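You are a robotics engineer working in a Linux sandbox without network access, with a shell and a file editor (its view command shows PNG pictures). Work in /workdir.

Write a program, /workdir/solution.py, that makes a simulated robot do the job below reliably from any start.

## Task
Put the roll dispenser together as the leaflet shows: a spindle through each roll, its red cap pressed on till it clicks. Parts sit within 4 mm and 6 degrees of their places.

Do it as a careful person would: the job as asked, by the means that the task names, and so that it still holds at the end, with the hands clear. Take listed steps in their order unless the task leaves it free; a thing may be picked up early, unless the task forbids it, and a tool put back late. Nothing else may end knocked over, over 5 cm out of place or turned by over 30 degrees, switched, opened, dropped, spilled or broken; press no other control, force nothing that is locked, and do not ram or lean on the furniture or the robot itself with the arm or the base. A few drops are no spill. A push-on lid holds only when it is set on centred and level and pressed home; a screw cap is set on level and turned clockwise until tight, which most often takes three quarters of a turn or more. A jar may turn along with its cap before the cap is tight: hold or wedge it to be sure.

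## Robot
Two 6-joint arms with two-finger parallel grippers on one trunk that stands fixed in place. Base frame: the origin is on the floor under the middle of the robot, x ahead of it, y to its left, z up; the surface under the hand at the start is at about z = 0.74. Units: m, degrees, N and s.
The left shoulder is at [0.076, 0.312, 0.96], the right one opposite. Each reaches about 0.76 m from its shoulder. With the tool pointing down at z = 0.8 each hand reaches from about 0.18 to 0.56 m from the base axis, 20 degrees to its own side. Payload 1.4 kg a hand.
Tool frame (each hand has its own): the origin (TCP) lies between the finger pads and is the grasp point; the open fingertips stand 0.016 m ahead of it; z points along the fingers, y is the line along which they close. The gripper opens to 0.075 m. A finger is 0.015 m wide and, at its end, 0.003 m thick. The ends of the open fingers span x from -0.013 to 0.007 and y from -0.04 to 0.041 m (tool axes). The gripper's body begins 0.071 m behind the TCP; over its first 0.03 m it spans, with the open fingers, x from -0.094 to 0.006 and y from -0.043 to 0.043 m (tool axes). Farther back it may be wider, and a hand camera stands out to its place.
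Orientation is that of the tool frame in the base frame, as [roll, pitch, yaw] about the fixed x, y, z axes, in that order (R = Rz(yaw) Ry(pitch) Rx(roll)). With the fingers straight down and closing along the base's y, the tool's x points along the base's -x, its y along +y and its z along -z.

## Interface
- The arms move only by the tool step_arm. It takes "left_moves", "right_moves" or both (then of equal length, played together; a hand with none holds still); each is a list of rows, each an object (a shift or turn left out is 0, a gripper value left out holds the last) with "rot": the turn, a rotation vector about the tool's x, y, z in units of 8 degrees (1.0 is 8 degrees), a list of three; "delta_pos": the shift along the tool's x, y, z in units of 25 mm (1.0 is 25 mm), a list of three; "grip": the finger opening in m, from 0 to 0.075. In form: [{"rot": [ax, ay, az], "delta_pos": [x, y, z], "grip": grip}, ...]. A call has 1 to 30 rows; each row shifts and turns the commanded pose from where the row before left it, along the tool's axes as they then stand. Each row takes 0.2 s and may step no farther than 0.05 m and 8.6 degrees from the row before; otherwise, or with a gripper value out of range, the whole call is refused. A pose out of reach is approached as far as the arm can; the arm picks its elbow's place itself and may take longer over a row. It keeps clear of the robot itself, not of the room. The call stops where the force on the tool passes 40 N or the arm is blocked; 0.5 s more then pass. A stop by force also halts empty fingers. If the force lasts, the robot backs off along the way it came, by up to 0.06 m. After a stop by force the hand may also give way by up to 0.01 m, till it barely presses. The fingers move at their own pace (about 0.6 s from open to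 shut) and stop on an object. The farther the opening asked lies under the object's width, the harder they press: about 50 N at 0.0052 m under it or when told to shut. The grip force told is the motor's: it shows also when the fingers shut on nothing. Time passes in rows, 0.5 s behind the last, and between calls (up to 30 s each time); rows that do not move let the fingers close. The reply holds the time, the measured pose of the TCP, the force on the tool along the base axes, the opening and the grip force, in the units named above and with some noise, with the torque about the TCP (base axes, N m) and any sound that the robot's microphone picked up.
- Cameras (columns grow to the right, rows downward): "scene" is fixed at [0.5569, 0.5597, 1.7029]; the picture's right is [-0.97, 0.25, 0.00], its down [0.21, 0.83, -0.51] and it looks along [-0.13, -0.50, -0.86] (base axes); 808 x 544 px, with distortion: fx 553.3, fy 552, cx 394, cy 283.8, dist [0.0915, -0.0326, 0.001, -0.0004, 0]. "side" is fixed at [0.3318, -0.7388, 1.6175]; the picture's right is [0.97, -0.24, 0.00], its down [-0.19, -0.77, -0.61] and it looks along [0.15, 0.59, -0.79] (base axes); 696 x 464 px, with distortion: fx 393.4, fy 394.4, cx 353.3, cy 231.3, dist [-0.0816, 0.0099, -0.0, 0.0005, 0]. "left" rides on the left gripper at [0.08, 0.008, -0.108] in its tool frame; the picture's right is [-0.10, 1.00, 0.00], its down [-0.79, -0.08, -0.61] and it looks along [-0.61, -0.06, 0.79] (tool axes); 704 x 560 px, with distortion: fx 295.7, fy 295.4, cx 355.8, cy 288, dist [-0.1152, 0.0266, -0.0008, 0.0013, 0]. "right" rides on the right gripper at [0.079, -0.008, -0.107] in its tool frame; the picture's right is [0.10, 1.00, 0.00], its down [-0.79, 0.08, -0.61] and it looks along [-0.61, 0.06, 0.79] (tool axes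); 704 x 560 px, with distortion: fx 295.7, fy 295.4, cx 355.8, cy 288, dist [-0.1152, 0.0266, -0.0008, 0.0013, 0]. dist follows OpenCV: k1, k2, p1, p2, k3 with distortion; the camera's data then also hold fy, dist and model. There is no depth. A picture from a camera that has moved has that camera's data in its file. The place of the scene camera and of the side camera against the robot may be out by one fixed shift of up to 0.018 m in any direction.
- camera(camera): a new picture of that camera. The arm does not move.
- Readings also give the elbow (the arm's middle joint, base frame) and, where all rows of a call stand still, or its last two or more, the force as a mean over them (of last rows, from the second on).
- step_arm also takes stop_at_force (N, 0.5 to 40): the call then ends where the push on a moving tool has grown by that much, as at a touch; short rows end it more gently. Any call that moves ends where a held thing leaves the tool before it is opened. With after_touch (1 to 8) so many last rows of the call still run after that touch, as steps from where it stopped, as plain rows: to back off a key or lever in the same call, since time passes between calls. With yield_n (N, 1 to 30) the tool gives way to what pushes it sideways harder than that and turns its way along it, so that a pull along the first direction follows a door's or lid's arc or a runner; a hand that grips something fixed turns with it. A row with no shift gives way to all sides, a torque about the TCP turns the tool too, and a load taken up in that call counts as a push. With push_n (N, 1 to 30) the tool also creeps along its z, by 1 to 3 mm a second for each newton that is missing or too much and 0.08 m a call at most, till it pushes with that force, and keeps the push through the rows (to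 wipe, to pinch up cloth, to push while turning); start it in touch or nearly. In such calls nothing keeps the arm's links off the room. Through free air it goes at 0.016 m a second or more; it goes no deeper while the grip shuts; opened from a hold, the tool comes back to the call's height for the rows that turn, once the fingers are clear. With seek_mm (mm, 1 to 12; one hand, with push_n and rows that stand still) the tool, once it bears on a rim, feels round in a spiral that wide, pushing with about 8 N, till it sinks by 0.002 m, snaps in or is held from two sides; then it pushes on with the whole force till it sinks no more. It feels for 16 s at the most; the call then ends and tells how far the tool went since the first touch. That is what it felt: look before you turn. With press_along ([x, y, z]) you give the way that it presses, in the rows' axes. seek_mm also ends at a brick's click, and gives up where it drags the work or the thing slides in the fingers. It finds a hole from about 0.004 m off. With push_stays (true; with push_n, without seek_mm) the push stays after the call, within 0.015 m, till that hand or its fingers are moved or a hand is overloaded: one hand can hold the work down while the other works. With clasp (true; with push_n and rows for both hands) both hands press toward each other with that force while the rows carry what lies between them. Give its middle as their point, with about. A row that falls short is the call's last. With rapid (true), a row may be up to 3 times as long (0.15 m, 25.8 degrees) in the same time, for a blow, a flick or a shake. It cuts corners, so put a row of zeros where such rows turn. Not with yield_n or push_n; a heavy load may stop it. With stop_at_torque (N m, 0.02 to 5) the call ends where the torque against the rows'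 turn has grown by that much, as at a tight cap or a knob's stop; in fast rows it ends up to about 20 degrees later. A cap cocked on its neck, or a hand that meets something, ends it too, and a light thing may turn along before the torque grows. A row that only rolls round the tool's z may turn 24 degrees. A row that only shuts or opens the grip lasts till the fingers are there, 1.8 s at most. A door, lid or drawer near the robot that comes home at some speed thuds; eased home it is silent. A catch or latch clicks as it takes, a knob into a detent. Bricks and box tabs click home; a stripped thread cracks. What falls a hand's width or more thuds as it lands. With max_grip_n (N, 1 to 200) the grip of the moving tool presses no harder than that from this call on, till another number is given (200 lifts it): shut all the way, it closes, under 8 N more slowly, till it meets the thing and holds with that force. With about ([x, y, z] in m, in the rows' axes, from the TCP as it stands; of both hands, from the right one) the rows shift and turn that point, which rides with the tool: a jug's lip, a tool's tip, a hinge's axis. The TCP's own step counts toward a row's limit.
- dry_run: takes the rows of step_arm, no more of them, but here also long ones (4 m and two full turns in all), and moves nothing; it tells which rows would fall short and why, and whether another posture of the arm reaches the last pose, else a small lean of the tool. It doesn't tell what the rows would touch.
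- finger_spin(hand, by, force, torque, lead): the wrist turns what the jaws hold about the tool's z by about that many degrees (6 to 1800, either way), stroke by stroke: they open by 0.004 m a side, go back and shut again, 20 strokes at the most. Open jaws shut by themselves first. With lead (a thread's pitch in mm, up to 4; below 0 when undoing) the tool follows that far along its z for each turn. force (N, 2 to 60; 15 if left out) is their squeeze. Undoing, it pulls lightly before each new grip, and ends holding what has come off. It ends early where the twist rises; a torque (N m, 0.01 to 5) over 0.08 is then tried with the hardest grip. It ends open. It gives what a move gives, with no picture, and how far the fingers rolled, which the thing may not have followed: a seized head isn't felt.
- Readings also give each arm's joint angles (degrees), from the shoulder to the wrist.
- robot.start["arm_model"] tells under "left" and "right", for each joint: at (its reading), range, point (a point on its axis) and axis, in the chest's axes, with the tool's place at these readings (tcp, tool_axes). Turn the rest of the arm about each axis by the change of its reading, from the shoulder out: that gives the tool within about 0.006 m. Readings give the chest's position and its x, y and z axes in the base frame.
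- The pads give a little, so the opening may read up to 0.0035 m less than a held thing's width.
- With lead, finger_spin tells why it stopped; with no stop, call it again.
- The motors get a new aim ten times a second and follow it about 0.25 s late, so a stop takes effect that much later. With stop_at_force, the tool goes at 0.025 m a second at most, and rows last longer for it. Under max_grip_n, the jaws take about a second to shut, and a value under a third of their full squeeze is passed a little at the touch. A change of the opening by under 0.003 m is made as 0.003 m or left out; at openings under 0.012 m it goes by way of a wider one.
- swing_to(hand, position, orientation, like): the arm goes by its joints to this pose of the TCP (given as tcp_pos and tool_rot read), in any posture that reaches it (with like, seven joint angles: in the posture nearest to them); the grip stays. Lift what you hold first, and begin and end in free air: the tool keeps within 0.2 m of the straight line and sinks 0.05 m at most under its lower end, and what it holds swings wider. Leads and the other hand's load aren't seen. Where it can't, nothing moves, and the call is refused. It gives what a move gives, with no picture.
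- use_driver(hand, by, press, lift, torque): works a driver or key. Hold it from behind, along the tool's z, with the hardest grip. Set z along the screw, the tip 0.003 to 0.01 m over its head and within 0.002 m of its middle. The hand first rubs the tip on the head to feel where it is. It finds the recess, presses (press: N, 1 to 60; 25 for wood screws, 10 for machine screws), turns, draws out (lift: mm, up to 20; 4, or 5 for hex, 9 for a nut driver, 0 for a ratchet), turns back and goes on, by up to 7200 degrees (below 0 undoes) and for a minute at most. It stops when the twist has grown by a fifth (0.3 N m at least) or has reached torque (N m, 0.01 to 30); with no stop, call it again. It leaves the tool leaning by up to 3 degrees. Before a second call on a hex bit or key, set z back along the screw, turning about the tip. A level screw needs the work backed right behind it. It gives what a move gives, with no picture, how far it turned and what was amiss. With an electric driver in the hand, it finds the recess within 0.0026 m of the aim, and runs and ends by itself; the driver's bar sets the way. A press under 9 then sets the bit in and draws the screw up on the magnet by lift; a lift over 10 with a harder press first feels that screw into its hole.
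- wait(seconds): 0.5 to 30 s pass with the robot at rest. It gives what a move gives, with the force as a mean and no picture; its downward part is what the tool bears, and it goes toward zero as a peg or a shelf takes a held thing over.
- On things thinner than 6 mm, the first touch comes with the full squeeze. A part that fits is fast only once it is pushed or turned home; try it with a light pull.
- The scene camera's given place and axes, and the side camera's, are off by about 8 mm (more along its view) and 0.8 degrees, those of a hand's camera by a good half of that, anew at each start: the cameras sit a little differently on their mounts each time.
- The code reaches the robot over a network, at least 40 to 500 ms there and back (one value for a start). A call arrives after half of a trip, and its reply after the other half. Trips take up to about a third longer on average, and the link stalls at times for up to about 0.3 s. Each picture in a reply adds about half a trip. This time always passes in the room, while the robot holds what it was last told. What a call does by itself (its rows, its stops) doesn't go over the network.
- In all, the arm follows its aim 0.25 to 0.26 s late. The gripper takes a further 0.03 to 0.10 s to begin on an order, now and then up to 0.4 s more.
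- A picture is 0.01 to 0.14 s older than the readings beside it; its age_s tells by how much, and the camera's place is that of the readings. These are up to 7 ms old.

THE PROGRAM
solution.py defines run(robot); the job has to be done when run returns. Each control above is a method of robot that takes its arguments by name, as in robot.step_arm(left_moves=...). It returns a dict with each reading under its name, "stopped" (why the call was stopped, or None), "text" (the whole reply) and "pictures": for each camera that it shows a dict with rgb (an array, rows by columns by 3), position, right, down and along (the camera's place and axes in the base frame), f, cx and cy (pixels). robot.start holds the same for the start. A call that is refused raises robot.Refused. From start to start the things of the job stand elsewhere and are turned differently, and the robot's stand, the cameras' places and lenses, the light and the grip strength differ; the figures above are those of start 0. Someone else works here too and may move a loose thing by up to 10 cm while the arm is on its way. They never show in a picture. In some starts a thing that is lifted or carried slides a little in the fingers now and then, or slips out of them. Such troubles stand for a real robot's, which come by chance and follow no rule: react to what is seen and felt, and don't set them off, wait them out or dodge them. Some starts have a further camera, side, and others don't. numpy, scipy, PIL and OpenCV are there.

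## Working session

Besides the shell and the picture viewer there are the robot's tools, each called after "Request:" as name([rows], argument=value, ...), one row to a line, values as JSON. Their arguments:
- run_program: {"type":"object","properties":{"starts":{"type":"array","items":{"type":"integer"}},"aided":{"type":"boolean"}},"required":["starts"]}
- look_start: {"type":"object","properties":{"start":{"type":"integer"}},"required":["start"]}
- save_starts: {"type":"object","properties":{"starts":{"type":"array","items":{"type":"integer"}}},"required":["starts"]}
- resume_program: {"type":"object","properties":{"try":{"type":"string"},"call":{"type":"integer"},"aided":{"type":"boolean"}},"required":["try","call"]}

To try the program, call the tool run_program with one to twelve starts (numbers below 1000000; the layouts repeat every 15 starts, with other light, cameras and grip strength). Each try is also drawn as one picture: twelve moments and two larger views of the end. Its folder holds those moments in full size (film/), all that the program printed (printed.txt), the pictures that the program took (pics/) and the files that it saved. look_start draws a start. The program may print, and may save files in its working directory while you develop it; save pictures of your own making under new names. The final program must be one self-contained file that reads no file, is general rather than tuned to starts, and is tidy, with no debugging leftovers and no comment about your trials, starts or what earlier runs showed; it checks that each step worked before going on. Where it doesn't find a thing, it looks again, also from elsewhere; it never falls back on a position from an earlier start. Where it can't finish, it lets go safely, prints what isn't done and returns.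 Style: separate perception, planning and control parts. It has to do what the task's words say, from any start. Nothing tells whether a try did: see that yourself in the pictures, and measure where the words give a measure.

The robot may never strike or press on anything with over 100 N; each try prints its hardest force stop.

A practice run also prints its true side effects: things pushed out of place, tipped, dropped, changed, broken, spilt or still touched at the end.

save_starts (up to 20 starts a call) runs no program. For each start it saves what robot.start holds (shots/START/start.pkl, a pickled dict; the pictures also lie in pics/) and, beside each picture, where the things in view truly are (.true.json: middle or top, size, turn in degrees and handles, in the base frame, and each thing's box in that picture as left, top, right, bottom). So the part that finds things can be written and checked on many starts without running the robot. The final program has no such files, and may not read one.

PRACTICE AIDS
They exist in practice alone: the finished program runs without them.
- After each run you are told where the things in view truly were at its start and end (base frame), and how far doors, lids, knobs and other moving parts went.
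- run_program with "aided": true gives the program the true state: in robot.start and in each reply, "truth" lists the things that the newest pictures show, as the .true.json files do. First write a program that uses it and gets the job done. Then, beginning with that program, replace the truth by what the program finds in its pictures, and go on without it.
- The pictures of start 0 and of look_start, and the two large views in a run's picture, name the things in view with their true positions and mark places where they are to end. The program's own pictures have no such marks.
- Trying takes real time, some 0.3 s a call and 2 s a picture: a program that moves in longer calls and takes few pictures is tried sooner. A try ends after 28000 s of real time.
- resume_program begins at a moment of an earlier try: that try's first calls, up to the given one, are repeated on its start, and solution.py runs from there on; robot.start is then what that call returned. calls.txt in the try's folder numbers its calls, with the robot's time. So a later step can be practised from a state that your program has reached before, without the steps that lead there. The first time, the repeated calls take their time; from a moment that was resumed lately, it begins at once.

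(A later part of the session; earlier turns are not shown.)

View /workdir/v/m1229.png

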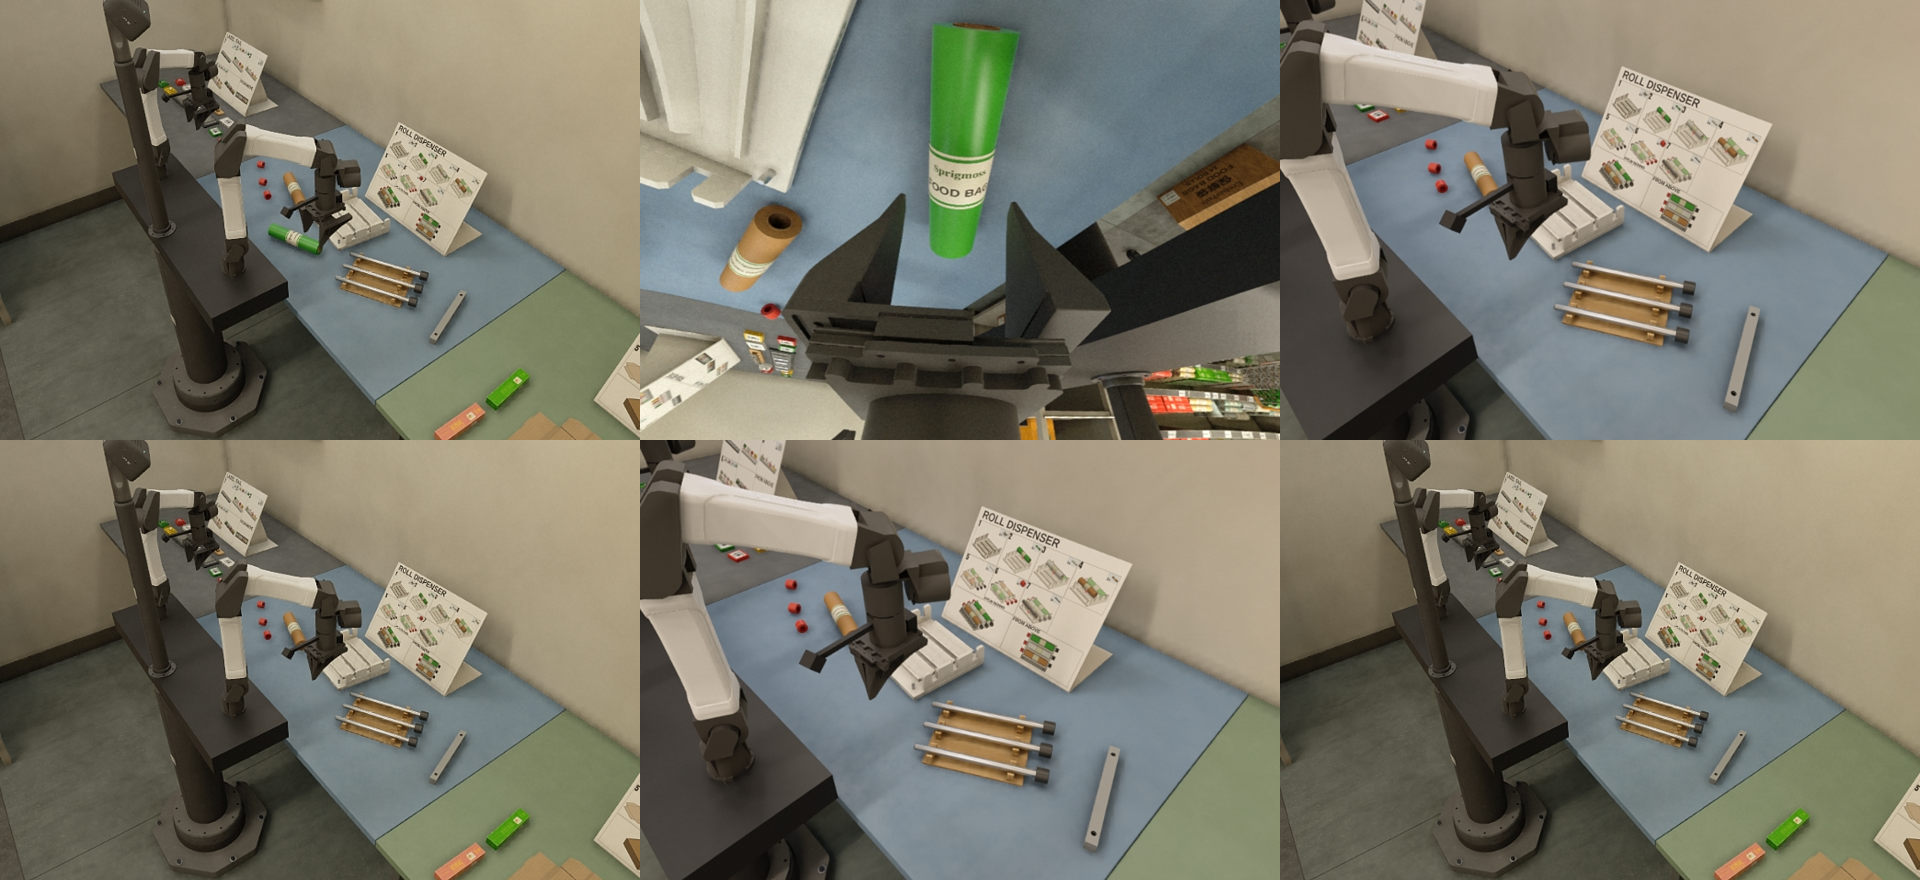

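```bash
cd /workdir && cat src/j_hands.py
```

```text
# ======================================================================================
# Control: looking, taking and laying down
# ======================================================================================
PARKING = {hand: pose((0.27, 0.42 * SIDE[hand], 0.97), TOOL_DOWN) for hand in HANDS}
SURVEY = [(hand, pose((x, y * SIDE[hand], z), tool_turn(*np.multiply(angles, (SIDE[hand], 1, SIDE[hand])) * DEG)))
          for hand in ('right', 'left')
          for x, y, z, *angles in ((0.36, 0.36, 0.95, 0, 10, 0), (0.40, 0.12, 0.93, -25, 20, 50))]
COMB_POINTS = np.array([(x, y) for y in (-0.52, -0.3, -0.1, 0.1, 0.3, 0.52) for x in (0.34, 0.52)])


class Handler:
    """The skills that all steps of the job share."""

    def __init__(self, robot):
        self.robot, self.belief = robot, Belief()
        self.eyes, self.arms = Eyes(self.belief), Arms(robot, self.belief)
        self.fixed_cameras = [name for name in FIXED_CAMERAS if name in robot.start['pictures']]
        self.comb_tilts = itertools.cycle((20, 40, 10, 30, 48))

    # ---- moving ----
    def go(self, hand, tool, opening=None, beside_other=False):
        """Brings a hand to a pose; the other one makes way unless they are to work together."""
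        belief, arms, other = self.belief, self.arms, OTHER[hand]
        if arms.miss(hand, tool) < 0.015 and (opening is None or abs(opening - belief.opening[hand]) < 3 * MM):
            return arms.settle(hand, tool, points=TOOL_POINTS)
        if not beside_other and norm(belief.pose(other)[:2, 3] - tool[:2, 3]) < 0.33:
            self.park(other)
        way = arms.way_to(hand, tool, opening)
        if way is None and not beside_other:
            self.park(other)
            way = arms.way_to(hand, tool, opening)
        if way is None:
            raise Trouble(f'the {hand} hand has no clear way')
        try:
            return arms.travel(hand, way, opening)
        except Crowded:
            if beside_other or arms.miss(other, PARKING[other]) < 0.03:
                raise
            self.park(other)
            return self.go(hand, tool, opening, beside_other=True)

    def park(self, hand):
        """Takes an empty hand out of the way; where the other arm hems it in, that one goes first."""
        try:
            if self.retire(hand):
                return
        except Crowded:
            self.part_hands()
        self.retire(OTHER[hand])
        if not self.retire(hand):
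            self.arms.travel(hand, [self.arms.joints_for(hand, PARKING[hand])], speed=0.08)

    def retire(self, hand):
        """Returns whether the hand had no need to go to its parking place, or a clear way there."""
        if self.arms.miss(hand, PARKING[hand]) < 0.03 or self.belief.load(hand):
            return True
        way = self.arms.way_to(hand, PARKING[hand])
        if way:
            self.arms.travel(hand, way)
        return bool(way)

    def part_hands(self):
        for hand in self.free_hands():
            for tool in plan_parting(self.belief, hand)[:3]:
                with contextlib.suppress(Crowded):
                    self.arms.line(hand, tool)
                    break

    def back_off(self, hand, distance=HOVER):
        """Draws the fingers back as far as the joints allow, or else upward."""
        tool = self.belief.pose(hand)
        ways = [[backed(tool, along), shifted(backed(tool, along), EZ * up)]
                for along, up in ((distance, 0), (0.03, distance - 0.03), (0.0, distance), (0.03, 0))]
        rooms = [min(self.belief.joints_for(hand, way)[1].min(), 0) for way in ways]
        self.arms.line(hand, *ways[np.argmax(rooms)], ease=True)

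    # ---- looking ----
    def look(self, camera, wanted=()):
        """Returns the things seen. A hand may still be coming to rest, so its picture is retaken if it doesn't fit."""
        seen = self.glance(camera, wanted, camera in HANDS)
        if seen is None:
            self.arms.rest(2)
            seen = self.glance(camera, wanted, False)
        return seen

    def glance(self, camera, wanted, choosy):
        picture = self.robot.camera(camera=camera)['pictures'][camera]
        return self.eyes.see(camera, picture, self.arms.reading(camera) if camera in HANDS else None, wanted, choosy)

    def look_from_afar(self):
        for hand in HANDS:
            self.park(hand)
        return set().union(*map(self.look, self.fixed_cameras))

    def free_hands(self):
        return [hand for hand in HANDS if not self.belief.load(hand)]

    def look_at(self, targets, rays, wanted=(), distances=(0.2, 0.26, 0.32)):
        """Looks at some points with a free hand's camera, along one of the rays."""
        view = plan_view(self.belief, self.free_hands(), np.array(targets), rays, distances)
        if view is None:
            return set()
        self.go(*view, OPEN)
        return self.look(view[0], wanted)

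    def look_over(self, point, wanted=(), tilts=(15, 35), distances=(0.26, 0.32)):
        """Looks down on the table round a point."""
        targets = np.r_[point[:2], TABLE] + np.vstack([np.zeros(3), lattice((-0.1, 0.1), (-0.1, 0.1), [0])])
        return self.look_at(targets, downward(np.arange(8) * np.pi / 4, tilts), wanted, distances)

    def survey(self, wanted=None):
        """Looks over the table with each free hand, which also shows how its joints' readings are off."""
        for hand, tool in SURVEY:
            if hand in self.free_hands() and not (wanted and self.belief.knows(wanted)):
                if self.belief.joints_for(hand, tool)[1] > 0 and Space(self.belief, hand).hand_gaps(tool, OPEN) > 0.02:
                    self.go(hand, tool, OPEN)
                    self.look(hand)

    def comb(self, name):
        """Looks over one part of the table after another till it sees the thing, each time at another slant."""
        belief = self.belief
        for point in COMB_POINTS[inside_table(belief, COMB_POINTS) > 0]:
            if not belief.knows(name):
                self.look_over(point, [name], [next(self.comb_tilts)])

    def find(self, name):
        """Looks for a thing that isn't where it was believed to be, from one place after another."""
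        belief = self.belief
        if (self.look_for_fallen if name in belief.fallen else self.look_for_moved)(name):
            return
        belief.forget(name)
        self.look_from_afar()
        self.survey(name)
        self.comb(name)
        if not belief.knows(name):
            belief.let_fall(name)
            raise Trouble(f'the {name} is nowhere to be seen')

    def look_for_moved(self, name):
        """Returns whether it saw the thing; a part on the frame counts as there till its place shows empty."""
        belief = self.belief
        if any(name in self.look(camera, [name]) for camera in self.fixed_cameras):
            return True
        place = belief.pose(name)[:3, 3] if belief.knows(name) else belief.lost_at.get(name)
        return place is not None and name in self.look_over(place, [name]) or belief.parent.get(name) == 'frame'

    def look_for_fallen(self, name):
        """The same for a part that may lie anyhow: the far cameras only tell where to take a near look."""
        belief = self.belief
        belief.forget(name)
        self.look_from_afar()
        belief.forget(name)
        seen_at, fell_at = belief.lost_at[name], belief.fallen[name]
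        for place, tilts in ((seen_at, (0, 15)), (fell_at, (25,)), (seen_at, (35, 50))):
            belief.lost_at[name] = place
            if name in self.look_over(place, [name], tilts, (0.33, 0.38)):
                return True
        return False

    def confirm(self, hand, name):
        """Returns whether a near look shows a thing, and else finds it; a loose cap or bar may then be upset."""
        if name in self.look(hand, [name]):
            return True
        if name in TIPPING and self.belief.parent.get(name) is None:
            self.belief.let_fall(name)
        self.find(name)
        return False

    def need(self, *names):
        for name in names:
            if not self.belief.knows(name):
                self.find(name)

    def tell_mouth(self, name):
        """Looks at a loose cap's ends till it is plain which one is open."""
        belief = self.belief
        for tilts in ((50, 60), (35, 45), (55, 65)):
            if name not in lying_about(belief, CAPS) or belief.mouth_votes[name] >= 0.6:
                return
            cap = belief.pose(name)
            azimuths = heading(cap) + np.array([-20, 0, 20, 160, 180, 200]) * DEG
            self.look_at([cap[:3, 3]], downward(azimuths, tilts), [name])
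        belief.mouth_votes[name] = max(belief.mouth_votes[name], 0.6 * belief.knows(name))

    # ---- taking ----
    def approach(self, name, plan):
        """Hovers over a thing till the plan, given the last one, agrees with what the hand's camera shows."""
        belief, choice, looked, doubted = self.belief, None, None, False
        for _ in range(7):
            self.tell_mouth(name)
            self.need(name, 'frame')
            choice = plan(choice)
            if choice is None:
                return None
            tool = pick_station(belief, name).places[choice.picks[0], 0] @ choice.grasp
            if looked == choice.hand and self.arms.miss(choice.hand, backed(tool, HOVER)) < 0.012:
                return choice.hand, tool
            self.go(choice.hand, backed(tool, HOVER), pick_station(belief, name).opening)
            looked = choice.hand
            if doubted:
                self.look(choice.hand, [name])
            else:
                doubted = not self.confirm(choice.hand, name)
        raise Trouble(f'the {name} does not stay where it is seen')

    def take(self, name, hands, grasps, targets, choose=choose_grasp):
        """Grips a thing in a way that suits the stations that it goes to; returns the hand, or None if none does."""
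        belief = self.belief

        def plan(last):
            stations = [pick_station(belief, name), *targets()]
            kept = last and keep_grasp(belief, last.hand, last.grasp, stations)
            return kept or choose(belief, hands, grasps, stations)
        ready = self.approach(name, plan)
        if ready is None:
            return None
        hand, tool = ready
        self.close_in(hand, tool, name)
        return hand

    def close_in(self, hand, tool, name):
        """Goes down onto a thing and shuts the fingers on it; where a finger lands on it, it looks and aims anew."""
        belief, arms, hold = self.belief, self.arms, HOLDS[name]
        place, opening, down = belief.pose(name)[:3, 3], belief.opening[hand], self.descend(hand, tool)
        if not down and name in self.look(hand, [name]) and norm(belief.pose(name)[:3, 3] - place) < 0.012:
            down = self.descend(hand, shifted(tool, belief.pose(name)[:3, 3] - place))
        if down and -4 * MM < arms.grip(hand, 0.0, hold.force) - hold.width < 3 * MM:
            return
        self.let_go(hand, opening)
        raise Trouble(f'the {hand} hand did not get hold of the {name}')

    def descend(self, hand, tool):
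        """Returns whether the open fingers got down to the pose freely; if not, it draws them back a little."""
        arms, near = self.arms, backed(tool, 0.03)
        arms.line(hand, near, speed=0.07)
        arms.settle(hand, near, 3 * MM)
        arms.line(hand, tool, speed=0.06)
        if arms.miss(hand, tool) < 7 * MM:
            arms.settle(hand, tool)
            if arms.thrust(hand) < 15:
                return True
        arms.line(hand, near, ease=True)
        return False

    def lift(self, hand, name, height=0.06):
        self.belief.grasped(name, hand)
        tool = self.belief.pose(hand)
        if self.belief.joints_for(hand, shifted(tool, EZ * height))[1] > 0:
            self.arms.line(hand, shifted(tool, EZ * 0.02), shifted(tool, EZ * height), speed=0.07)
        else:
            self.arms.line(hand, shifted(backed(tool, 0.01), EZ * 0.01), backed(tool, height), speed=0.07)

    def fetch(self, name, targets):
        """Takes a thing up for fitting; one that lies awkwardly is first laid down elsewhere."""
        for _ in range(3):
            hand = self.take(name, *FITTING[name], targets)
            if hand:
                self.lift(hand, name)
                return hand
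            self.shift(name, [self.belief.pose('frame')], targets())
        raise Trouble(f'no grasp fits the {name}')

    def shift(self, name, sites, targets=()):
        """Lays a thing down properly at a free spot that is clear of the frame's work at the sites."""
        belief = self.belief
        if is_upset(belief, name):
            if self.carry(name, TIPPING[name].grasps, lambda: tipping_station(belief, name), TIPPING[name].press):
                return
        if not self.carry(name, SHIFTING[name], lambda: spot_station(belief, name, sites, targets)):
            self.hook(name)

    def carry(self, name, grasps, station, press=0.002):
        """Takes a thing to one of the station's spots; returns whether a grasp allowed for that."""
        spots = station()
        hand = self.take(name, HANDS, grasps, lambda: [spots], any_grasp)
        if hand:
            self.lift(hand, name)
            self.lay_down(hand, station(), press)
        return bool(hand)

    def hook(self, name):
        """Draws a thing that no grasp reaches nearer with the shut fingers."""
        for step in range(3):
            plan = plan_hook(self.belief, name)
            if plan is None:
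                raise Trouble(f'the {name} is out of reach')
            hand, first, last = plan
            if step and self.arms.miss(hand, backed(first, HOVER)) < 0.012:
                break
            self.go(hand, backed(first, HOVER), OPEN)
            self.look(hand, [name])
        self.go(hand, backed(first, HOVER), OPEN)
        self.arms.grip(hand, 0.0)
        self.arms.line(hand, backed(first, 0.03), first, speed=0.05)
        self.arms.settle(hand, first)
        self.arms.line(hand, last, speed=0.04)
        self.arms.line(hand, shifted(last, (first - last)[:3, 3] * 0.1))
        self.back_off(hand)
        self.belief.forget(name)
        self.find(name)

    # ---- laying down ----
    def route(self, hand, station):
        """The station's row of poses that suits the way in which the hand holds its load."""
        name = self.belief.load(hand)
        choice = keep_grasp(self.belief, hand, upright_grasp(self.belief.local[name]), [station])
        if choice is None:
            raise Trouble(f'the {name} cannot be brought there as it is held')
        return station.places[choice.picks[0]]

    def tool_for(self, hand, place):
        """The tool's pose that brings its load to a place."""
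        return place @ upright_grasp(self.belief.local[self.belief.load(hand)])

    def lay_down(self, hand, spots, press=0.002):
        belief, name = self.belief, self.belief.load(hand)
        spot, above = self.route(hand, spots)
        self.go(hand, self.tool_for(hand, above))
        self.look(hand)
        self.arms.line(hand, self.tool_for(hand, shifted(spot, EZ * 0.012)))
        self.arms.line(hand, self.tool_for(hand, shifted(spot, EZ * -press)), speed=0.04)
        belief.laid_down(name)
        self.let_go(hand, spots.opening)
        self.confirm(hand, name)

    def let_go(self, hand, opening):
        self.arms.grip(hand, opening)
        self.back_off(hand)
```

View /workdir/runs/049_start1229/film/01_40s.png

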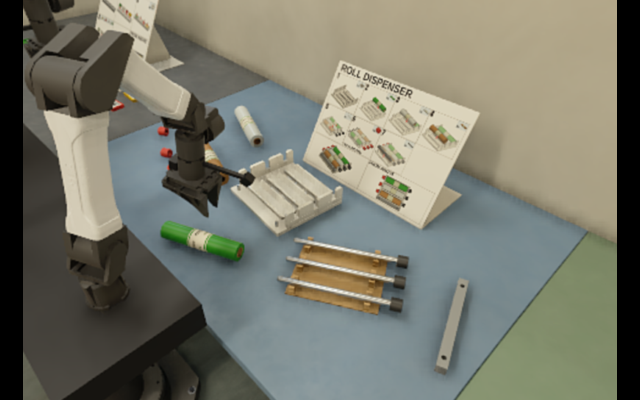

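```bash
cd /workdir && cat src/i_arms.py; cat runs/049_start1229/pics/023_right.json
```

```text
# ======================================================================================
# Control
# ======================================================================================
class Trouble(Exception):
    """A step didn't work; the message says what was seen or felt."""


class Crowded(Trouble):
    """The robot kept a hand short of its aim, as it does to keep the arms apart."""


Push = namedtuple('Push', 'force point')
NO_PUSH = Push(np.zeros(3), np.zeros(3))
TOOL_POINTS = ((0, 0, 0), (0.05, 0, 0), (0, 0.05, 0))


def lead_for(push, q):
    """The angles by which the motors have to lead the joints for the tool to exert a push."""
    T, points, axes = chain(q)
    return np.cross(axes, apply(T, push.point) - points) @ push.force / JOINT_STIFFNESS


def within_limits(q):
    return np.clip(q, JOINT_LOW + (0, 0, ELBOW_KINK, 0, 0, 0), JOINT_HIGH)


class Arms:
    """Moves the tools to where they truly are to be, and keeps the belief's readings fresh.

    The joints are springs: to bear a load, each motor's aim has to lead its joint by some angle.
    A stretched arm follows its readings less well, so it moves slowly.
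    """
    ROW_TIME, ROW_TURN, ROW_SHIFT, STRETCHED = 0.2, 8 * DEG, 0.025, ELBOW_KINK + 30 * DEG

    def __init__(self, robot, belief):
        self.robot, self.belief = robot, belief
        self.push, self.clicks = dict.fromkeys(HANDS, NO_PUSH), 0
        self.take(robot.start)
        self.aim = dict(belief.read_joints)

    def take(self, reply):
        self.reply = reply
        heard = str(reply.get('heard'))
        self.clicks += ('snap' in heard or 'click' in heard) - ('pop' in heard)
        for hand in HANDS:
            self.belief.set_reading(hand, self.reading(hand))
            self.belief.opening[hand] = reply[f'{hand}_width']

    def reading(self, hand):
        R = Rotation.from_euler('xyz', self.reply[f'{hand}_tool_rot'], degrees=True).as_matrix()
        return pose(self.reply[f'{hand}_tcp_pos'], R)

    def thrust(self, hand):
        """The force that pushes the tool back along its fingers."""
        return -self.reading(hand)[:3, 2] @ self.reply[f'{hand}_wrist_force']

    def give(self, hand, force):
        """How far the aim has to lie beyond what the tool touches for it to press with this force."""
        lead = lead_for(Push(force, np.zeros(3)), self.belief.read_joints[hand])
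        return lead ** 2 @ JOINT_STIFFNESS / norm(force)

    def spare_lead(self, hand):
        """The lead beyond what the hand's push takes, which friction and unknown loads take up."""
        q = self.belief.read_joints[hand]
        return self.aim[hand] - q - lead_for(self.push[hand], q)

    def aims(self, hand, joints, speed, ease=False):
        """The motors' aims, row by row, that go through these true joint angles; with ease they shed the spare lead."""
        way = np.vstack([self.belief.joints(hand), *joints]) - self.belief.local[f'joints {hand}']
        way = np.vstack([way[0], *(joint_line(a, b, 2 * DEG) for a, b in zip(way, way[1:]))])
        spare = np.outer(np.linspace(1, 1 - ease, len(way)), self.spare_lead(hand))
        way += [lead_for(self.push[hand], q) for q in way] + spare
        way[1:] = within_limits(way[1:])
        poses = [chain(q)[0] for q in way]
        twists = np.array([twist_between(a, b) for a, b in zip(poses, poses[1:])])
        turns = np.maximum(norm(twists[:, 3:], axis=1), 0.9 * np.abs(np.diff(way, axis=0)).max(1))
        paces = np.minimum(speed / 0.15, np.where(way[1:, 2] < self.STRETCHED, 0.33, 1))
        shares = np.maximum(norm(twists[:, :3], axis=1) / (speed * self.ROW_TIME), turns / (self.ROW_TURN * paces))
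        clock = np.r_[0, np.cumsum(shares + 1e-9)]
        ticks = np.linspace(0, clock[-1], int(clock[-1]) + 2)[1:]
        return list(np.transpose([np.interp(ticks, clock, q) for q in way.T]))

    def rows(self, hand, aims):
        poses = [chain(q)[0] for q in [self.aim[hand], *aims]]
        steps = [inverse(a) @ b for a, b in zip(poses, poses[1:])]
        return [{'rot': list(turn_vector(step[:3, :3]) / self.ROW_TURN),
                 'delta_pos': list(step[:3, 3] / self.ROW_SHIFT)} for step in steps]

    def play(self, aims, grips=None, **options):
        """Moves the hands through rows of aims of one length; returns the trouble that cut this short, if any."""
        for first in range(0, len(next(iter(aims.values()))), 30):
            moves = {f'{hand}_moves': self.rows(hand, own[first:first + 30]) for hand, own in aims.items()}
            for hand, opening in (grips or {}).items():
                moves[f'{hand}_moves'][0]['grip'] = opening
            try:
                self.take(self.robot.step_arm(**moves, **options))
            except self.robot.Refused as refusal:
                raise Trouble(f'a move was refused: {refusal}') from None
            stopped = self.reply['stopped']
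            short = [hand for hand in aims if f'{hand} hand out of reach' in self.reply['text']]
            if stopped:
                self.push.update(dict.fromkeys(aims, NO_PUSH))
                self.rest(1)
            for hand, own in aims.items():
                q = self.belief.read_joints[hand]
                self.aim[hand] = q + lead_for(self.push[hand], q) if stopped or hand in short else own[:first + 30][-1]
            self.check_loads()
            if stopped or short:
                return Trouble(f'a move was {stopped}') if stopped else Crowded(f'the {short[0]} hand was kept short')
        return None

    def rest(self, seconds):
        self.take(self.robot.wait(seconds=seconds))

    def check_loads(self):
        for hand in HANDS:
            load = self.belief.load(hand)
            if load and self.belief.opening[hand] < 0.6 * HOLDS[load].width:
                self.belief.let_fall(load)
                raise Trouble(f'the {load} is no longer in the {hand} hand')

    def joints_for(self, hand, tools):
        joints, room = self.belief.joints_for(hand, tools)
        if np.min(room) < min(self.belief.joints_for(hand, self.belief.pose(hand))[1], 0) - 1.5 * DEG:
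            raise Trouble(f'the {hand} hand cannot reach there')
        return joints

    def way_to(self, hand, tool, opening=None):
        return plan_way(self.belief, hand, self.joints_for(hand, tool), max(self.belief.opening[hand], opening or 0))

    def travel(self, hand, way, opening=None, speed=0.19):
        """Goes through the air along a planned way."""
        empty = not self.belief.load(hand)
        trouble = self.play({hand: self.aims(hand, way, speed, empty)}, None if opening is None else {hand: opening})
        if trouble and self.miss(hand, self.belief.tool_at(hand, way[-1])) > 0.025:
            raise trouble
        if empty:
            self.drop_stale_lead(hand)

    def drop_stale_lead(self, hand):
        """A stop shifts the aim by an unknown amount; a light hand in free air shows where it has got to."""
        if np.abs(self.spare_lead(hand)).max() > 1.2 * DEG:
            self.aim[hand] = self.belief.read_joints[hand]

    def line(self, hand, *tools, speed=0.08, ease=False):
        """Goes along straight lines through the poses."""
        corners = [self.belief.pose(hand), *tools]
        poses = [T for a, b in zip(corners, corners[1:]) for T in line_of_poses(a, b, 0.01)]
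        trouble = self.play({hand: self.aims(hand, self.joints_for(hand, poses), speed, ease)})
        if trouble and not (isinstance(trouble, Crowded) and self.miss(hand, tools[-1]) < 3 * MM):
            raise trouble

    def miss(self, hand, tool, points=TOOL_POINTS):
        """How far the worst of these points of the tool's frame is from where the pose would have it."""
        return norm(apply(self.belief.pose(hand), points) - apply(tool, points), axis=1).max()

    def settle(self, hand, tool, tolerance=1.5 * MM, points=TOOL_POINTS[:1]):
        """Works off what the soft joints fall short by."""
        for _ in range(3):
            if self.miss(hand, tool, points) > tolerance:
                self.line(hand, tool)

    def sink(self, hand, depth, points=TOOL_POINTS[:1]):
        """Lowers the tool in steps too short to press hard; returns whether nothing held any of its points up."""
        start, most = self.belief.pose(hand), np.clip(self.give(hand, EZ * 14), 3 * MM, 13 * MM)
        count = int(depth / most) + 1
        for done in range(1, count + 1):
            self.line(hand, shifted(self.belief.pose(hand), EZ * -depth / count), speed=0.025)
            sunk = (apply(start, points) - apply(self.belief.pose(hand), points))[:, 2].min()
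            if depth * done / count - sunk > max(most / 2, 3 * MM):
                return False
        return True

    def aim_for(self, hand, push):
        q = self.belief.read_joints[hand]
        return within_limits(q + self.spare_lead(hand) + lead_for(push, q))

    def can_keep(self, pushes):
        """Whether the aims stay so near to the tools that the robot doesn't take the arms for blocked."""
        return all(norm((chain(self.aim_for(hand, push))[0] - chain(self.belief.read_joints[hand])[0])[:3, 3]) < 0.092
                   for hand, push in pushes.items())

    def have_room(self, pushes):
        """Whether the joints' ranges allow for the leads that the pushes take."""
        aims = np.array([q + lead_for(pushes[hand], q) for hand, q in self.belief.read_joints.items()])
        return np.abs(aims - within_limits(aims)).max() < 3 * DEG

    def exert(self, pushes, sharply=False):
        """Changes the hands' pushes (forces in the base frame, at points of the tools) without moving them."""
        goals = {hand: self.aim_for(hand, push) for hand, push in pushes.items()}
        count = int(max(norm(goals[hand] - self.aim[hand]) for hand in goals) / ((23 if sharply else 2.5) * DEG)) + 1
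        self.push.update(pushes)
        aims = {hand: list(np.linspace(self.aim[hand], goals[hand], count + 1)[1:]) for hand in goals}
        trouble = self.play(aims, rapid=sharply)
        return self.check_pushes() or trouble

    def check_pushes(self):
        """The robot may give up strong pushes without a word; the forces show what is left of them."""
        ways = {hand: unit(push.force) for hand, push in self.push.items() if push.force.any()}
        felt = {hand: -way @ self.reply[f'{hand}_wrist_force'] for hand, way in ways.items()}
        asked = sum(norm(push.force) for push in self.push.values())
        if asked < 20 or sum(felt.values()) > 0.6 * asked:
            return None
        for hand, way in ways.items():
            q, self.push[hand] = self.belief.read_joints[hand], Push(way * felt[hand], self.push[hand].point)
            self.aim[hand] = q + lead_for(self.push[hand], q)
        return Trouble('the robot gave the push up')

    def relax(self):
        """Ends the pushes, after a small first step that shows whether they have been kept up."""
        for share in (0.88, 0.0):
            self.exert({hand: Push(share * push.force, push.point) for hand, push in self.push.items()})

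    def grip(self, hand, opening, force=200):
        self.play({hand: [self.aim[hand]]}, {hand: opening}, max_grip_n=force)
        return self.belief.opening[hand]
{"position": [0.3897, -0.2918, 0.9293], "right": [-0.9006, -0.4311, 0.0549], "down": [-0.2683, 0.6508, 0.7102], "along": [-0.3419, 0.625, -0.7018], "f": 295.7, "cx": 355.8, "cy": 288.0, "fy": 295.4, "dist": [-0.1152, 0.0266, -0.0008, 0.0013, 0], "model": "radial", "age_s": 0.051}
```

```bash
cd /workdir && cat src/h_work.py
```

```text
# ======================================================================================
# Planning: how each part is held, and where it goes
# ======================================================================================
SPINDLE_STOP, SPINDLE_HOME, SPINDLE_START, CAP_HOME, CAP_START = 0.002, 0.004, 0.258, -0.127, -0.152
BAR_SEAT = pose((0, PEG_ROW, PLATE_TOP + 0.011))
ABOVE = 0.05
# How far the fingers open where a part sits among the others on the frame.
ROLL_RELEASE, END_RELEASE, BAR_RELEASE = 0.053, 0.042, 0.026
Hold = namedtuple('Hold', 'width opening force')
HOLDS = {'frame': Hold(0.008, 0.03, 200), 'bar': Hold(0.02, 0.036, 200),
         **dict.fromkeys(ROLLS, Hold(0.044, 0.058, 20)), **dict.fromkeys(SPINDLES + CAPS, Hold(0.027, 0.044, 200))}


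def end_grasps(side, table):
    """Grasps of a knob or cap in which the fingers point toward the frame but stay off its wall."""
    poses = [grasp_pose(side * along * MM, side * pitch * DEG, flip, 0.006) for along, pitch, flip, _ in table]
    return Grasps(np.array(poses), np.array(table)[:, 3])


def wall_grasps():
    """The frame is drawn by the tooth of a wall that is nearest to its middle."""
    grasps = grasps_of([0], range(-30, 31, 10), 0.0)
    teeth = [pose((side * 0.109, -0.008, 0.04), turn(EZ * np.pi / 2)) for side in (1, -1)]
    return Grasps(np.vstack([tooth @ grasps.poses for tooth in teeth]), np.tile(grasps.costs, 2))


KNOB_GRASPS = end_grasps(1, [(125.5, 25, 0, 0), (130, 33, 1, 0.3), (124.5, 16, 0, 0.2), (128, 40, 1, 0.6),
                             (124, 6, 0, 0.5), (124.5, -5, 0, 0.9), (126.5, 33, 0, 1)])
CAP_GRASPS = end_grasps(-1, [(2, 33, 1, 0), (6, 33, 0, 0.3), (1.5, 22, 1, 0.3), (4, 40, 0, 0.6),
                             (1.5, 10, 1, 0.7), (1.5, -2, 1, 1.2), (2.5, 42, 1, 1.3)])
# The hands and grasps that fit a part, and the wider choice of grasps that serves to shift it.
FITTING = {'frame': (HANDS, wall_grasps()), 'bar': (HANDS, grasps_of((-25, 0, 25), range(-27, 28, 9), 0.012)),
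           **dict.fromkeys(ROLLS, (HANDS, grasps_of(range(-30, 31, 15), range(-36, 37, 9), 0.008))),
           **dict.fromkeys(SPINDLES, (['right'], KNOB_GRASPS)), **dict.fromkeys(CAPS, (['left'], CAP_GRASPS))}
SHIFTING = {'bar': grasps_of(range(-80, 81, 20), range(-45, 46, 9), 0.009, 40),
            **dict.fromkeys(ROLLS, grasps_of(range(-80, 81, 20), range(-45, 46, 9), 0.008)),
            **dict.fromkeys(SPINDLES, grasps_of([123], range(-36, 37, 9), 0.006, 200)),
            **dict.fromkeys(CAPS, grasps_of([0], range(-45, 46, 9), 0.006))}
# A cap on end and the bar on its side are set down aslant, so that they topple as the fingers open. The bar is
# held by its very top and pressed onto its edge, for it would roll back over a fingertip that is in between.
Tipping = namedtuple('Tipping', 'grasps tilt opening press')
CAP_TIPPING = Tipping(grasps_of([0], (-60, -55, -50, 50, 55, 60), 0.006), EY * 27 * DEG, 0.036, 0.002)
TIPPING = {'bar': Tipping(grasps_of((-25, 0, 25), range(-27, 28, 9), 0.017), EX * 61 * DEG, 0.026, 0.008),
           **dict.fromkeys(CAPS, CAP_TIPPING)}


def spindle_pose(cradle, x, knob_up, tip_up):
    """A spindle's pose in the frame's own axes, with its two ends so much above a cradle's axis."""
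    slope = (knob_up - tip_up) / (KNOB_FACE + SPINDLE_HALF)
    return on_axis(cradle, x, tip_up + slope * SPINDLE_HALF) @ spun(EY * -slope)


def with_tip_moved(spindle, shift):
    """A spindle's pose, swung about its knob."""
    knob = apply(spindle, EX * KNOB_FACE)
    return pose(knob) @ spun(np.cross(shift, EX) / (KNOB_FACE + SPINDLE_HALF)) @ pose(-knob) @ spindle


def is_upset(belief, name):
    """Whether a cap stands on end, or the bar lies on its side."""
    return name in TIPPING and belief.parent[name] is None and abs(belief.pose(name)[2, int(name == 'bar')]) > 0.75


def pick_station(belief, name):
    """Where a thing lies now; the bar can be taken a little askew, as the jaws then square it."""
    most_lean = 0 if name == 'frame' else 18 if name == 'bar' else 180 if is_upset(belief, name) else 42
    cramped = name in ROLLS and (belief.parent[name] == 'frame' or name in belief.fallen)
    opening = ROLL_RELEASE if cramped else HOLDS[name].opening
    lifts = (0,) if most_lean == 0 else (0, 3, 6, 9) if name in ROLLS else (0, 3, 6) if name == 'bar' else (0, 2, 4)
    return round_station([[levelled(belief.pose(name))]], [0], opening, (), most_lean, lifts)


def seat_station(belief, name, seat):
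    """A roll or the bar is lowered onto its seat in the frame, either way round, unless it is upset."""
    places = [belief.pose('frame') @ seat @ way_round for way_round in BOTH_WAYS]
    opening, most_lean = (BAR_RELEASE, 0) if name == 'bar' else (ROLL_RELEASE, 42)
    costs = np.full(2, np.inf if is_upset(belief, name) else 0)
    return round_station([[T, shifted(T, EZ * ABOVE)] for T in places], costs, opening, (name,), most_lean)


# A spindle's way, from home back to where it sets out: its x, and how far its tip rides above the axis.
# The tip enters the near slot high, sinks to its bottom to meet the roll's core, and rises for the far slot.
LANE_STOPS = np.array([(4, 0.5), (13, 4), (22, 5.5), (41, 5.5), (110, 3), (170, 1), (213, -1),
                       (227, -2), (239, -2.5), (239, 8.5), (258, 8.5)]) * MM
Lane = namedtuple('Lane', 'home past_far_slot in_far_slot before_far_slot deep midway '
                          'entered at_core sunk in_slot start raised')


def lane_station(belief, name, cradle):
    """The poses of that way, followed by some in between; the knob rides high where it has to."""
    frame, rows, costs = belief.pose('frame'), [], []
    space = Space(belief, 'right', (name, 'frame', *ROLLS))
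    for rise in (0, 1, 2):
        knob_ups = np.interp(LANE_STOPS[:, 0], (0.01, 0.04, 0.16), (0.001, 0.002 + 0.002 * rise, 0.002 + 0.007 * rise))
        row = [frame @ spindle_pose(cradle, x, knob_up, tip_up) for (x, tip_up), knob_up in zip(LANE_STOPS, knob_ups)]
        between = [T for pair in zip(row, row[1:]) for T in line_of_poses(*pair, 0.016)[:-1]]
        rows.append([*row, shifted(row[-1], EZ * 0.035), *between])
        gap = space.gaps(rows[-1], thing_skin(belief.shapes[name])).min()
        costs.append(0.3 * rise + narrowness(gap) + 1.5 * ramp(gap, 14 * MM, 4 * MM))
    return round_station(rows, costs, END_RELEASE, (name,), 30)


def cap_station(belief, name, cradle):
    stops = (CAP_HOME, 0), (CAP_START, 0), (CAP_START, 0.03)
    places = [belief.pose('frame') @ on_axis(cradle, x, up) for x, up in stops]
    return round_station([places], [0], END_RELEASE, (name, belief.seated(SPINDLES, cradle)), 30)


def plan_hook(belief, name):
    """A hand, and the two poses between which its shut fingers draw a thing nearer."""
    T, (half, radius, _) = levelled(belief.pose(name)), belief.shapes[name].high / MM
    if T[:2, 1] @ (T[:2, 3] - shoulder('left' if T[1, 3] > 0 else 'right')[:2]) < 0:
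        T = T @ HALF_TURN
    alongs = (-70, 0, 70) if half > 70 else [0]
    table = lattice(alongs, radius + np.arange(8, 33, 4), (-6, -2, 2, 5), range(20, 56, 5), (0, 15, 165, 180, 195, 345))
    poses = [pose(np.array([x, y, z]) * MM) @ pose(R=turn(EX * lean * DEG) @ turn(EZ * spin * DEG) @ TOOL_DOWN)
             @ pose(EZ * -0.016) for x, y, z, lean, spin in table]
    clear = Space(belief, 'right').hand_gaps(T @ poses, 0.0, far=0.008) > 2 * MM
    grasps = Grasps(np.array(poses)[clear], (table[:, 1] / 20 + table[:, 2] / 4 + table[:, 3] / 30)[clear])
    row = [T @ pose(EY * -way) for way in (0, 0.04, 0.075)]
    choice = choose_grasp(belief, HANDS, grasps, [Station(np.array([row]), np.zeros(1), 0.0, (name,))])
    return choice and (choice.hand, row[0] @ choice.grasp, row[-1] @ choice.grasp)


# ======================================================================================
# Planning: room to work in
# ======================================================================================
# Areas in the frame's own axes (middle, half size): under the frame, at the spindles' way in,
# along all of their lane, and where the caps are pressed on.
FOOTPRINT = (0.0, 0.0), (0.113, 0.104)
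GATE = (0.143, 0.016), (0.03, 0.088)
LANE = (0.265, 0.016), (0.152, 0.088)
CAP_SIDE = (-0.185, 0.016), (0.075, 0.088)
LEANS = (-22, -11, 0, 11, 22)
Slide = namedtuple('Slide', 'cost way in_the_way')


def outside(areas, sites, points):
    """How far points stay outside the areas of a frame at one site or at many."""
    local = (points[..., :2] - sites[..., None, :2, 3]) @ sites[..., :2, :2]
    return np.min([(np.abs(local - middle) - half).max(-1) for middle, half in areas], 0)


def inside_table(belief, points):
    low, high = belief.table_top
    return np.minimum(points[..., :2] - low, high - points[..., :2]).min(-1)


def ground_plan(belief, names):
    skins = [apply(belief.pose(name), thing_skin(belief.shapes[name])) for name in names]
    points = np.vstack([*skins, np.zeros((1, 3))])
    points = points[points[:, 2] < TABLE + 0.12]
    return points[np.unique(np.round(points[:, :2] / 0.012), axis=0, return_index=True)[1]]


def lying_about(belief, names):
    return [name for name in names if belief.knows(name) and belief.parent[name] is None]


def fixtures(belief):
    """What stays where it is: the leaflet, the rest and the spindles on it."""
    return lying_about(belief, ('leaflet', 'rest')) + belief.children('rest')


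def frame_gaps(belief, sites, names):
    """How far the things stay from a frame at each of the sites."""
    return outside([FOOTPRINT], sites, ground_plan(belief, names)).min(-1)


def edge_gaps(belief, sites):
    """How far its corners stay inside the table's edge and in front of the robot's platform."""
    corners = lattice((-1, 1), (-1, 1), [0]) * (*FOOTPRINT[1], 0)
    corners = np.swapaxes(sites[..., :3, :3] @ corners.T + sites[..., :3, 3:], -1, -2)
    return np.minimum(inside_table(belief, corners) + 0.025, corners[..., 0] - 0.165).min(-1)


def in_lanes(belief, sites, name):
    """Whether a thing lies where the spindles or the caps come in."""
    return (outside([LANE, CAP_SIDE], sites, ground_plan(belief, [name])).min(-1) < 0.015) & (name not in ROLLS)


def loose_things(belief):
    return lying_about(belief, (*ROLLS, *SPINDLES, *CAPS, 'bar'))


def rooms_along(belief, hands, rows, grasps, leans=LEANS):
    """The joints' least room along rows of poses, for each hand and grasp, at the lean that suits it best."""
    tools = np.array([[spun(EX * lean * DEG) @ grasp for grasp in grasps] for lean in leans])
    slant = 18 * DEG * (1 + tools[:, :, 2, 2])
    return np.concatenate([(belief.joints_for(hand, rows[..., None, None, :, :] @ tools)[1].min(-3) - slant).max(-2)
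                           for hand in hands], -1)


def fitting_rooms(belief, name, sites):
    """The same for fitting a part: by site of the frame, by cradle that it may go to, and by hand and grasp."""
    if name in SPINDLES + CAPS:
        stops = [(x, 0.01) for x in ((CAP_HOME, CAP_START) if name in CAPS else (SPINDLE_HOME, 0.09, 0.18))]
        stops += [(SPINDLE_START + 0.01, 0.04)] * (name in SPINDLES)
        rows = [[on_axis(cradle, x, up) for x, up in stops] for cradle in (0, 2)]
    else:
        seat = BAR_SEAT if name == 'bar' else on_axis(ROLLS.index(name))
        rows = [[seat, shifted(seat, EZ * HOVER)]]
    hands, grasps = FITTING[name]
    leans = LEANS if name in SPINDLES + CAPS else [0]
    return rooms_along(belief, hands, sites[:, None, None] @ rows, usual_grasps(grasps), leans)


def work_costs(belief, sites):
    """How near to their limits the joints come at each site of the frame, and how many parts need two grasps."""
    rooms, costs = [], np.zeros(len(sites))
    for names in (SPINDLES, CAPS, ['bar'], ROLLS[:1]):
        hands, grasps = FITTING[names[0]]
        fits = fitting_rooms(belief, names[0], sites)
        rooms.append(fits.max(2).min(1))
        for name in filter(belief.knows, names):
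            picks = rooms_along(belief, hands, belief.pose(name)[None], usual_grasps(grasps))
            costs += 0.8 * ramp(np.minimum(fits, picks).max(2), 7 * DEG, 0).mean(1)
    room = np.min(rooms, 0)
    return np.where(room > DEG, costs + 4 * ramp(room, 14 * DEG, DEG) ** 2, np.inf)


def site_costs(belief, sites):
    """What speaks against doing the job at each site: the table's edge, fixtures, and the arms' reach."""
    fixed = ground_plan(belief, fixtures(belief))
    gap, gate, lane = (outside(areas, sites, fixed).min(1) for areas in ([FOOTPRINT], [GATE, CAP_SIDE], [LANE]))
    gap = np.minimum(gap, edge_gaps(belief, sites))
    costs = 3 * ramp(gap, 0.045, 0.015) ** 2 + 3 * ramp(gate, 0.05, 0.0) ** 2 + ramp(lane, 0.025, 0.0)
    costs[(gap < 0.015) | (gate < 0)] = np.inf
    for batch in np.array_split(np.flatnonzero(np.isfinite(costs)), 10):
        costs[batch] += work_costs(belief, sites[batch])
    return costs + 0.3 * sum(in_lanes(belief, sites, name) for name in loose_things(belief))


def plan_slide(belief, site):
    """The best way to slide the frame to a site, round a corner if need be, and what has to be shifted first."""
    start = belief.pose('frame')
    short = wrap(heading(site) - heading(start))
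    angles = [short] + [short - np.copysign(2 * np.pi, short)] * bool(abs(short) > 120 * DEG)
    table = lattice(*[np.arange(-3, 4) * 0.035] * 2, (0.05, 0.5, 0.95), angles)
    corners = np.c_[(start[:2, 3] + site[:2, 3]) / 2 + table[:, :2], table[:, 2] * table[:, 3]]
    ends = np.c_[np.tile(site[:2, 3], (len(table), 1)), table[:, 3]]
    states = np.concatenate([np.linspace(np.r_[start[:2, 3], 0], corners, 11), np.linspace(corners, ends, 11)[1:]])
    ways = flat_pose(states[..., 0], states[..., 1], TABLE, heading(start) + states[..., 2])

    def judged(gaps, least):
        return (gaps < min(gaps[0, 0] - 3 * MM, least)).any(0), 2 * (ramp(gaps, 0.035, 0.01) ** 2).mean(0)
    blocked, costs = judged(np.minimum(frame_gaps(belief, ways, fixtures(belief)), edge_gaps(belief, ways)), 0.014)
    costs += np.where(blocked, np.inf, 1.5 * norm(np.diff(states, axis=0) * (1, 1, 0.1), axis=2).sum(0))
    hits = {}
    for name in loose_things(belief):
        hits[name], tight = judged(frame_gaps(belief, ways, [name]), 0.02)
        costs += np.where(hits[name], 0.7, tight)
    best = np.argmin(costs)
    return Slide(costs[best], ways[:, best], [name for name in hits if hits[name][best]])


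def slide_station(slide):
    """All of a slide or, where no one grasp can follow it that far, its first part."""
    rows = [slide.way[np.linspace(last, 0, 21).round().astype(int)] for last in (20, 15, 11, 7)]
    costs = np.array([0, 3, 3.5, 4]) + (0 if np.isfinite(slide.cost) else np.inf)
    return Station(np.array(rows), costs, HOLDS['frame'].opening, ('frame', *slide.in_the_way))


def choose_site(belief):
    """Where the frame had best stand, so that one hand can work at each of its ends."""
    now = belief.pose('frame')
    x, y, yaw = lattice(range(320, 531, 15), range(-260, 381, 20), range(-120, -59, 6)).T
    sites = np.vstack([[now], flat_pose(x * MM, y * MM, TABLE, yaw * DEG)])
    costs = site_costs(belief, sites)
    guesses = costs + 1.5 * norm(sites[:, :2, 3] - now[:2, 3], axis=1)
    guesses += 0.7 * sum(frame_gaps(belief, sites, [name]) < 0.02 for name in loose_things(belief))
    tried, best = [], (costs[0] - 0.4, now)
    for k in np.argsort(guesses):
        if guesses[k] >= best[0] or len(tried) > 15:
            break
        if all(norm(sites[k, :2, 3] - place) > 0.025 for place in tried):
            tried.append(sites[k, :2, 3])
            slide = plan_slide(belief, sites[k])
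            stations = [pick_station(belief, 'frame')._replace(skip=slide.in_the_way), slide_station(slide)]
            if costs[k] + slide.cost < best[0] and choose_grasp(belief, *FITTING['frame'], stations):
                best = costs[k] + slide.cost, sites[k]
    return best[1]


def free_spots(belief, name, sites):
    """Poses of a thing on the table that are clear of the work at the frame's sites, and their room.

    On a crowded table, tighter spots have to do.
    """
    shape = belief.shapes[name]
    x, y, yaw = lattice(range(250, 581, 30), range(-600, 601, 30), range(0, 360, 30)).T
    spots = flat_pose(x * MM, y * MM, 0, yaw * DEG) @ stance(name)
    axis = spots[:, None, :3, 3] + spots[:, None, :3, 0] * np.linspace(shape.low[0], shape.high[0], 9)[:, None]
    others = [other for other in belief.known() if other != name and belief.parent[other] not in HANDS]
    taken = cKDTree(ground_plan(belief, others)[:, :2])
    gaps = [taken.query(axis[..., :2])[0], inside_table(belief, axis) - 0.01, axis[..., 0] - 0.18]
    gaps += [outside([FOOTPRINT], site, axis) - 0.015 for site in sites]
    for area, parts in ((LANE, SPINDLES), (GATE, CAPS), (CAP_SIDE, CAPS)):
        if name not in ROLLS and any(belief.parent.get(part) != 'frame' for part in parts):
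            gaps.append(outside([area], sites[-1], axis))
    gap = np.min(gaps, (0, 2)) - shape.high[1]
    free = gap >= np.clip(np.sort(gap)[-60], 0.01, 0.024)
    if not free.any():
        raise Trouble(f'there is no room on the table for the {name}')
    return spots[free], gap[free]


def tightness(gap):
    return 2 * ramp(gap, 0.06, 0.024) ** 2 + 2 * ramp(gap, 0.024, 0.01)


def spot_station(belief, name, sites, targets=()):
    """The best free spots to which a thing can be brought, and from which it can go on to the frame.

    The frame is to stand at the last of the sites; the targets, where known, are the thing's stations there.
    """
    def linked(hands, grasps, elsewhere):
        rooms = [rooms_along(belief, hands, spots[:, None], backed(grasps, way), [0]) for way in (0, HOVER)]
        return np.min(rooms, 0) - 5 * np.maximum(min(elsewhere.max(), 7 * DEG) - elsewhere, 0)
    now, (spots, gap) = belief.pose(name), free_spots(belief, name, sites)
    if belief.parent[name] in HANDS:
        there = linked([belief.parent[name]], upright_grasp(belief.local[name])[None], np.zeros(1))
    else:
        grasps = usual_grasps(SHIFTING[name])
        there = linked(HANDS, grasps, rooms_along(belief, HANDS, levelled(now)[None], grasps))
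    hands, grasps = FITTING[name][0], usual_grasps(FITTING[name][1])
    fits = fitting_rooms(belief, name, sites[-1][None])[0].min(0)
    if targets:
        choices = [choose_grasp(belief, [hand], one_grasp(grasp), targets) for hand in hands for grasp in grasps]
        fits = np.array([(8 - choice.cost if choice else -20) * DEG for choice in choices])
    onward = linked(hands, grasps, fits)
    way = norm(spots[:, :2, 3] - now[:2, 3], axis=1)
    costs = tightness(gap) + 1.5 * way + 3 * (way < 0.06) * (spots[:, :3, 0] @ now[:3, 0] > 0.9)
    costs += 2 * ramp(onward.max(1), 14 * DEG, 0) ** 2 + 10 * ramp(onward.max(1), 2 * DEG, -30 * DEG)
    order = np.argsort(costs + 12 * ramp(there.max(1), 6 * DEG, -10 * DEG))
    yaws = np.arctan2(spots[order, 1, 0], spots[order, 0, 0]).round(2)
    best = dict.fromkeys([*order[:16], *(k for yaw in np.unique(yaws) for k in order[yaws == yaw][:2])])
    costs = [costs[k] + onward_cost(belief, name, spots[k], targets) for k in best]
    rows = [[spots[k], shifted(spots[k], EZ * ABOVE)] for k in best]
    lifts = (0, 4, 8, 14, 22) if belief.parent[name] in HANDS else (0,)
    return round_station(rows, costs, HOLDS[name].opening, (name,), 0 if name == 'bar' else 18, lifts)


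def onward_cost(belief, name, spot, targets):
    """What it would cost to take a thing up at a spot for fitting."""
    before = belief.snapshot()
    belief.put(name, None, spot, lying(3, 2))
    choice = choose_grasp(belief, *FITTING[name], [pick_station(belief, name), *targets])
    belief.restore(before)
    return choice.cost if choice else 10


def tipping_station(belief, name):
    """Free spots at which an upset thing is set down on an edge."""
    _, tilt, opening, _ = TIPPING[name]
    spots, gaps = free_spots(belief, name, [belief.pose('frame')])
    costs = tightness(gaps - 0.005) + 3 * norm(spots[:, :2, 3] - belief.pose(name)[:2, 3], axis=1)
    places = np.concatenate([shifted(spots, EZ * 0.006) @ spun(way * tilt) for way in (1, -1)])
    return Station(np.stack([places, shifted(places, EZ * ABOVE)], 1), np.tile(costs, 2), opening, (name,))
```

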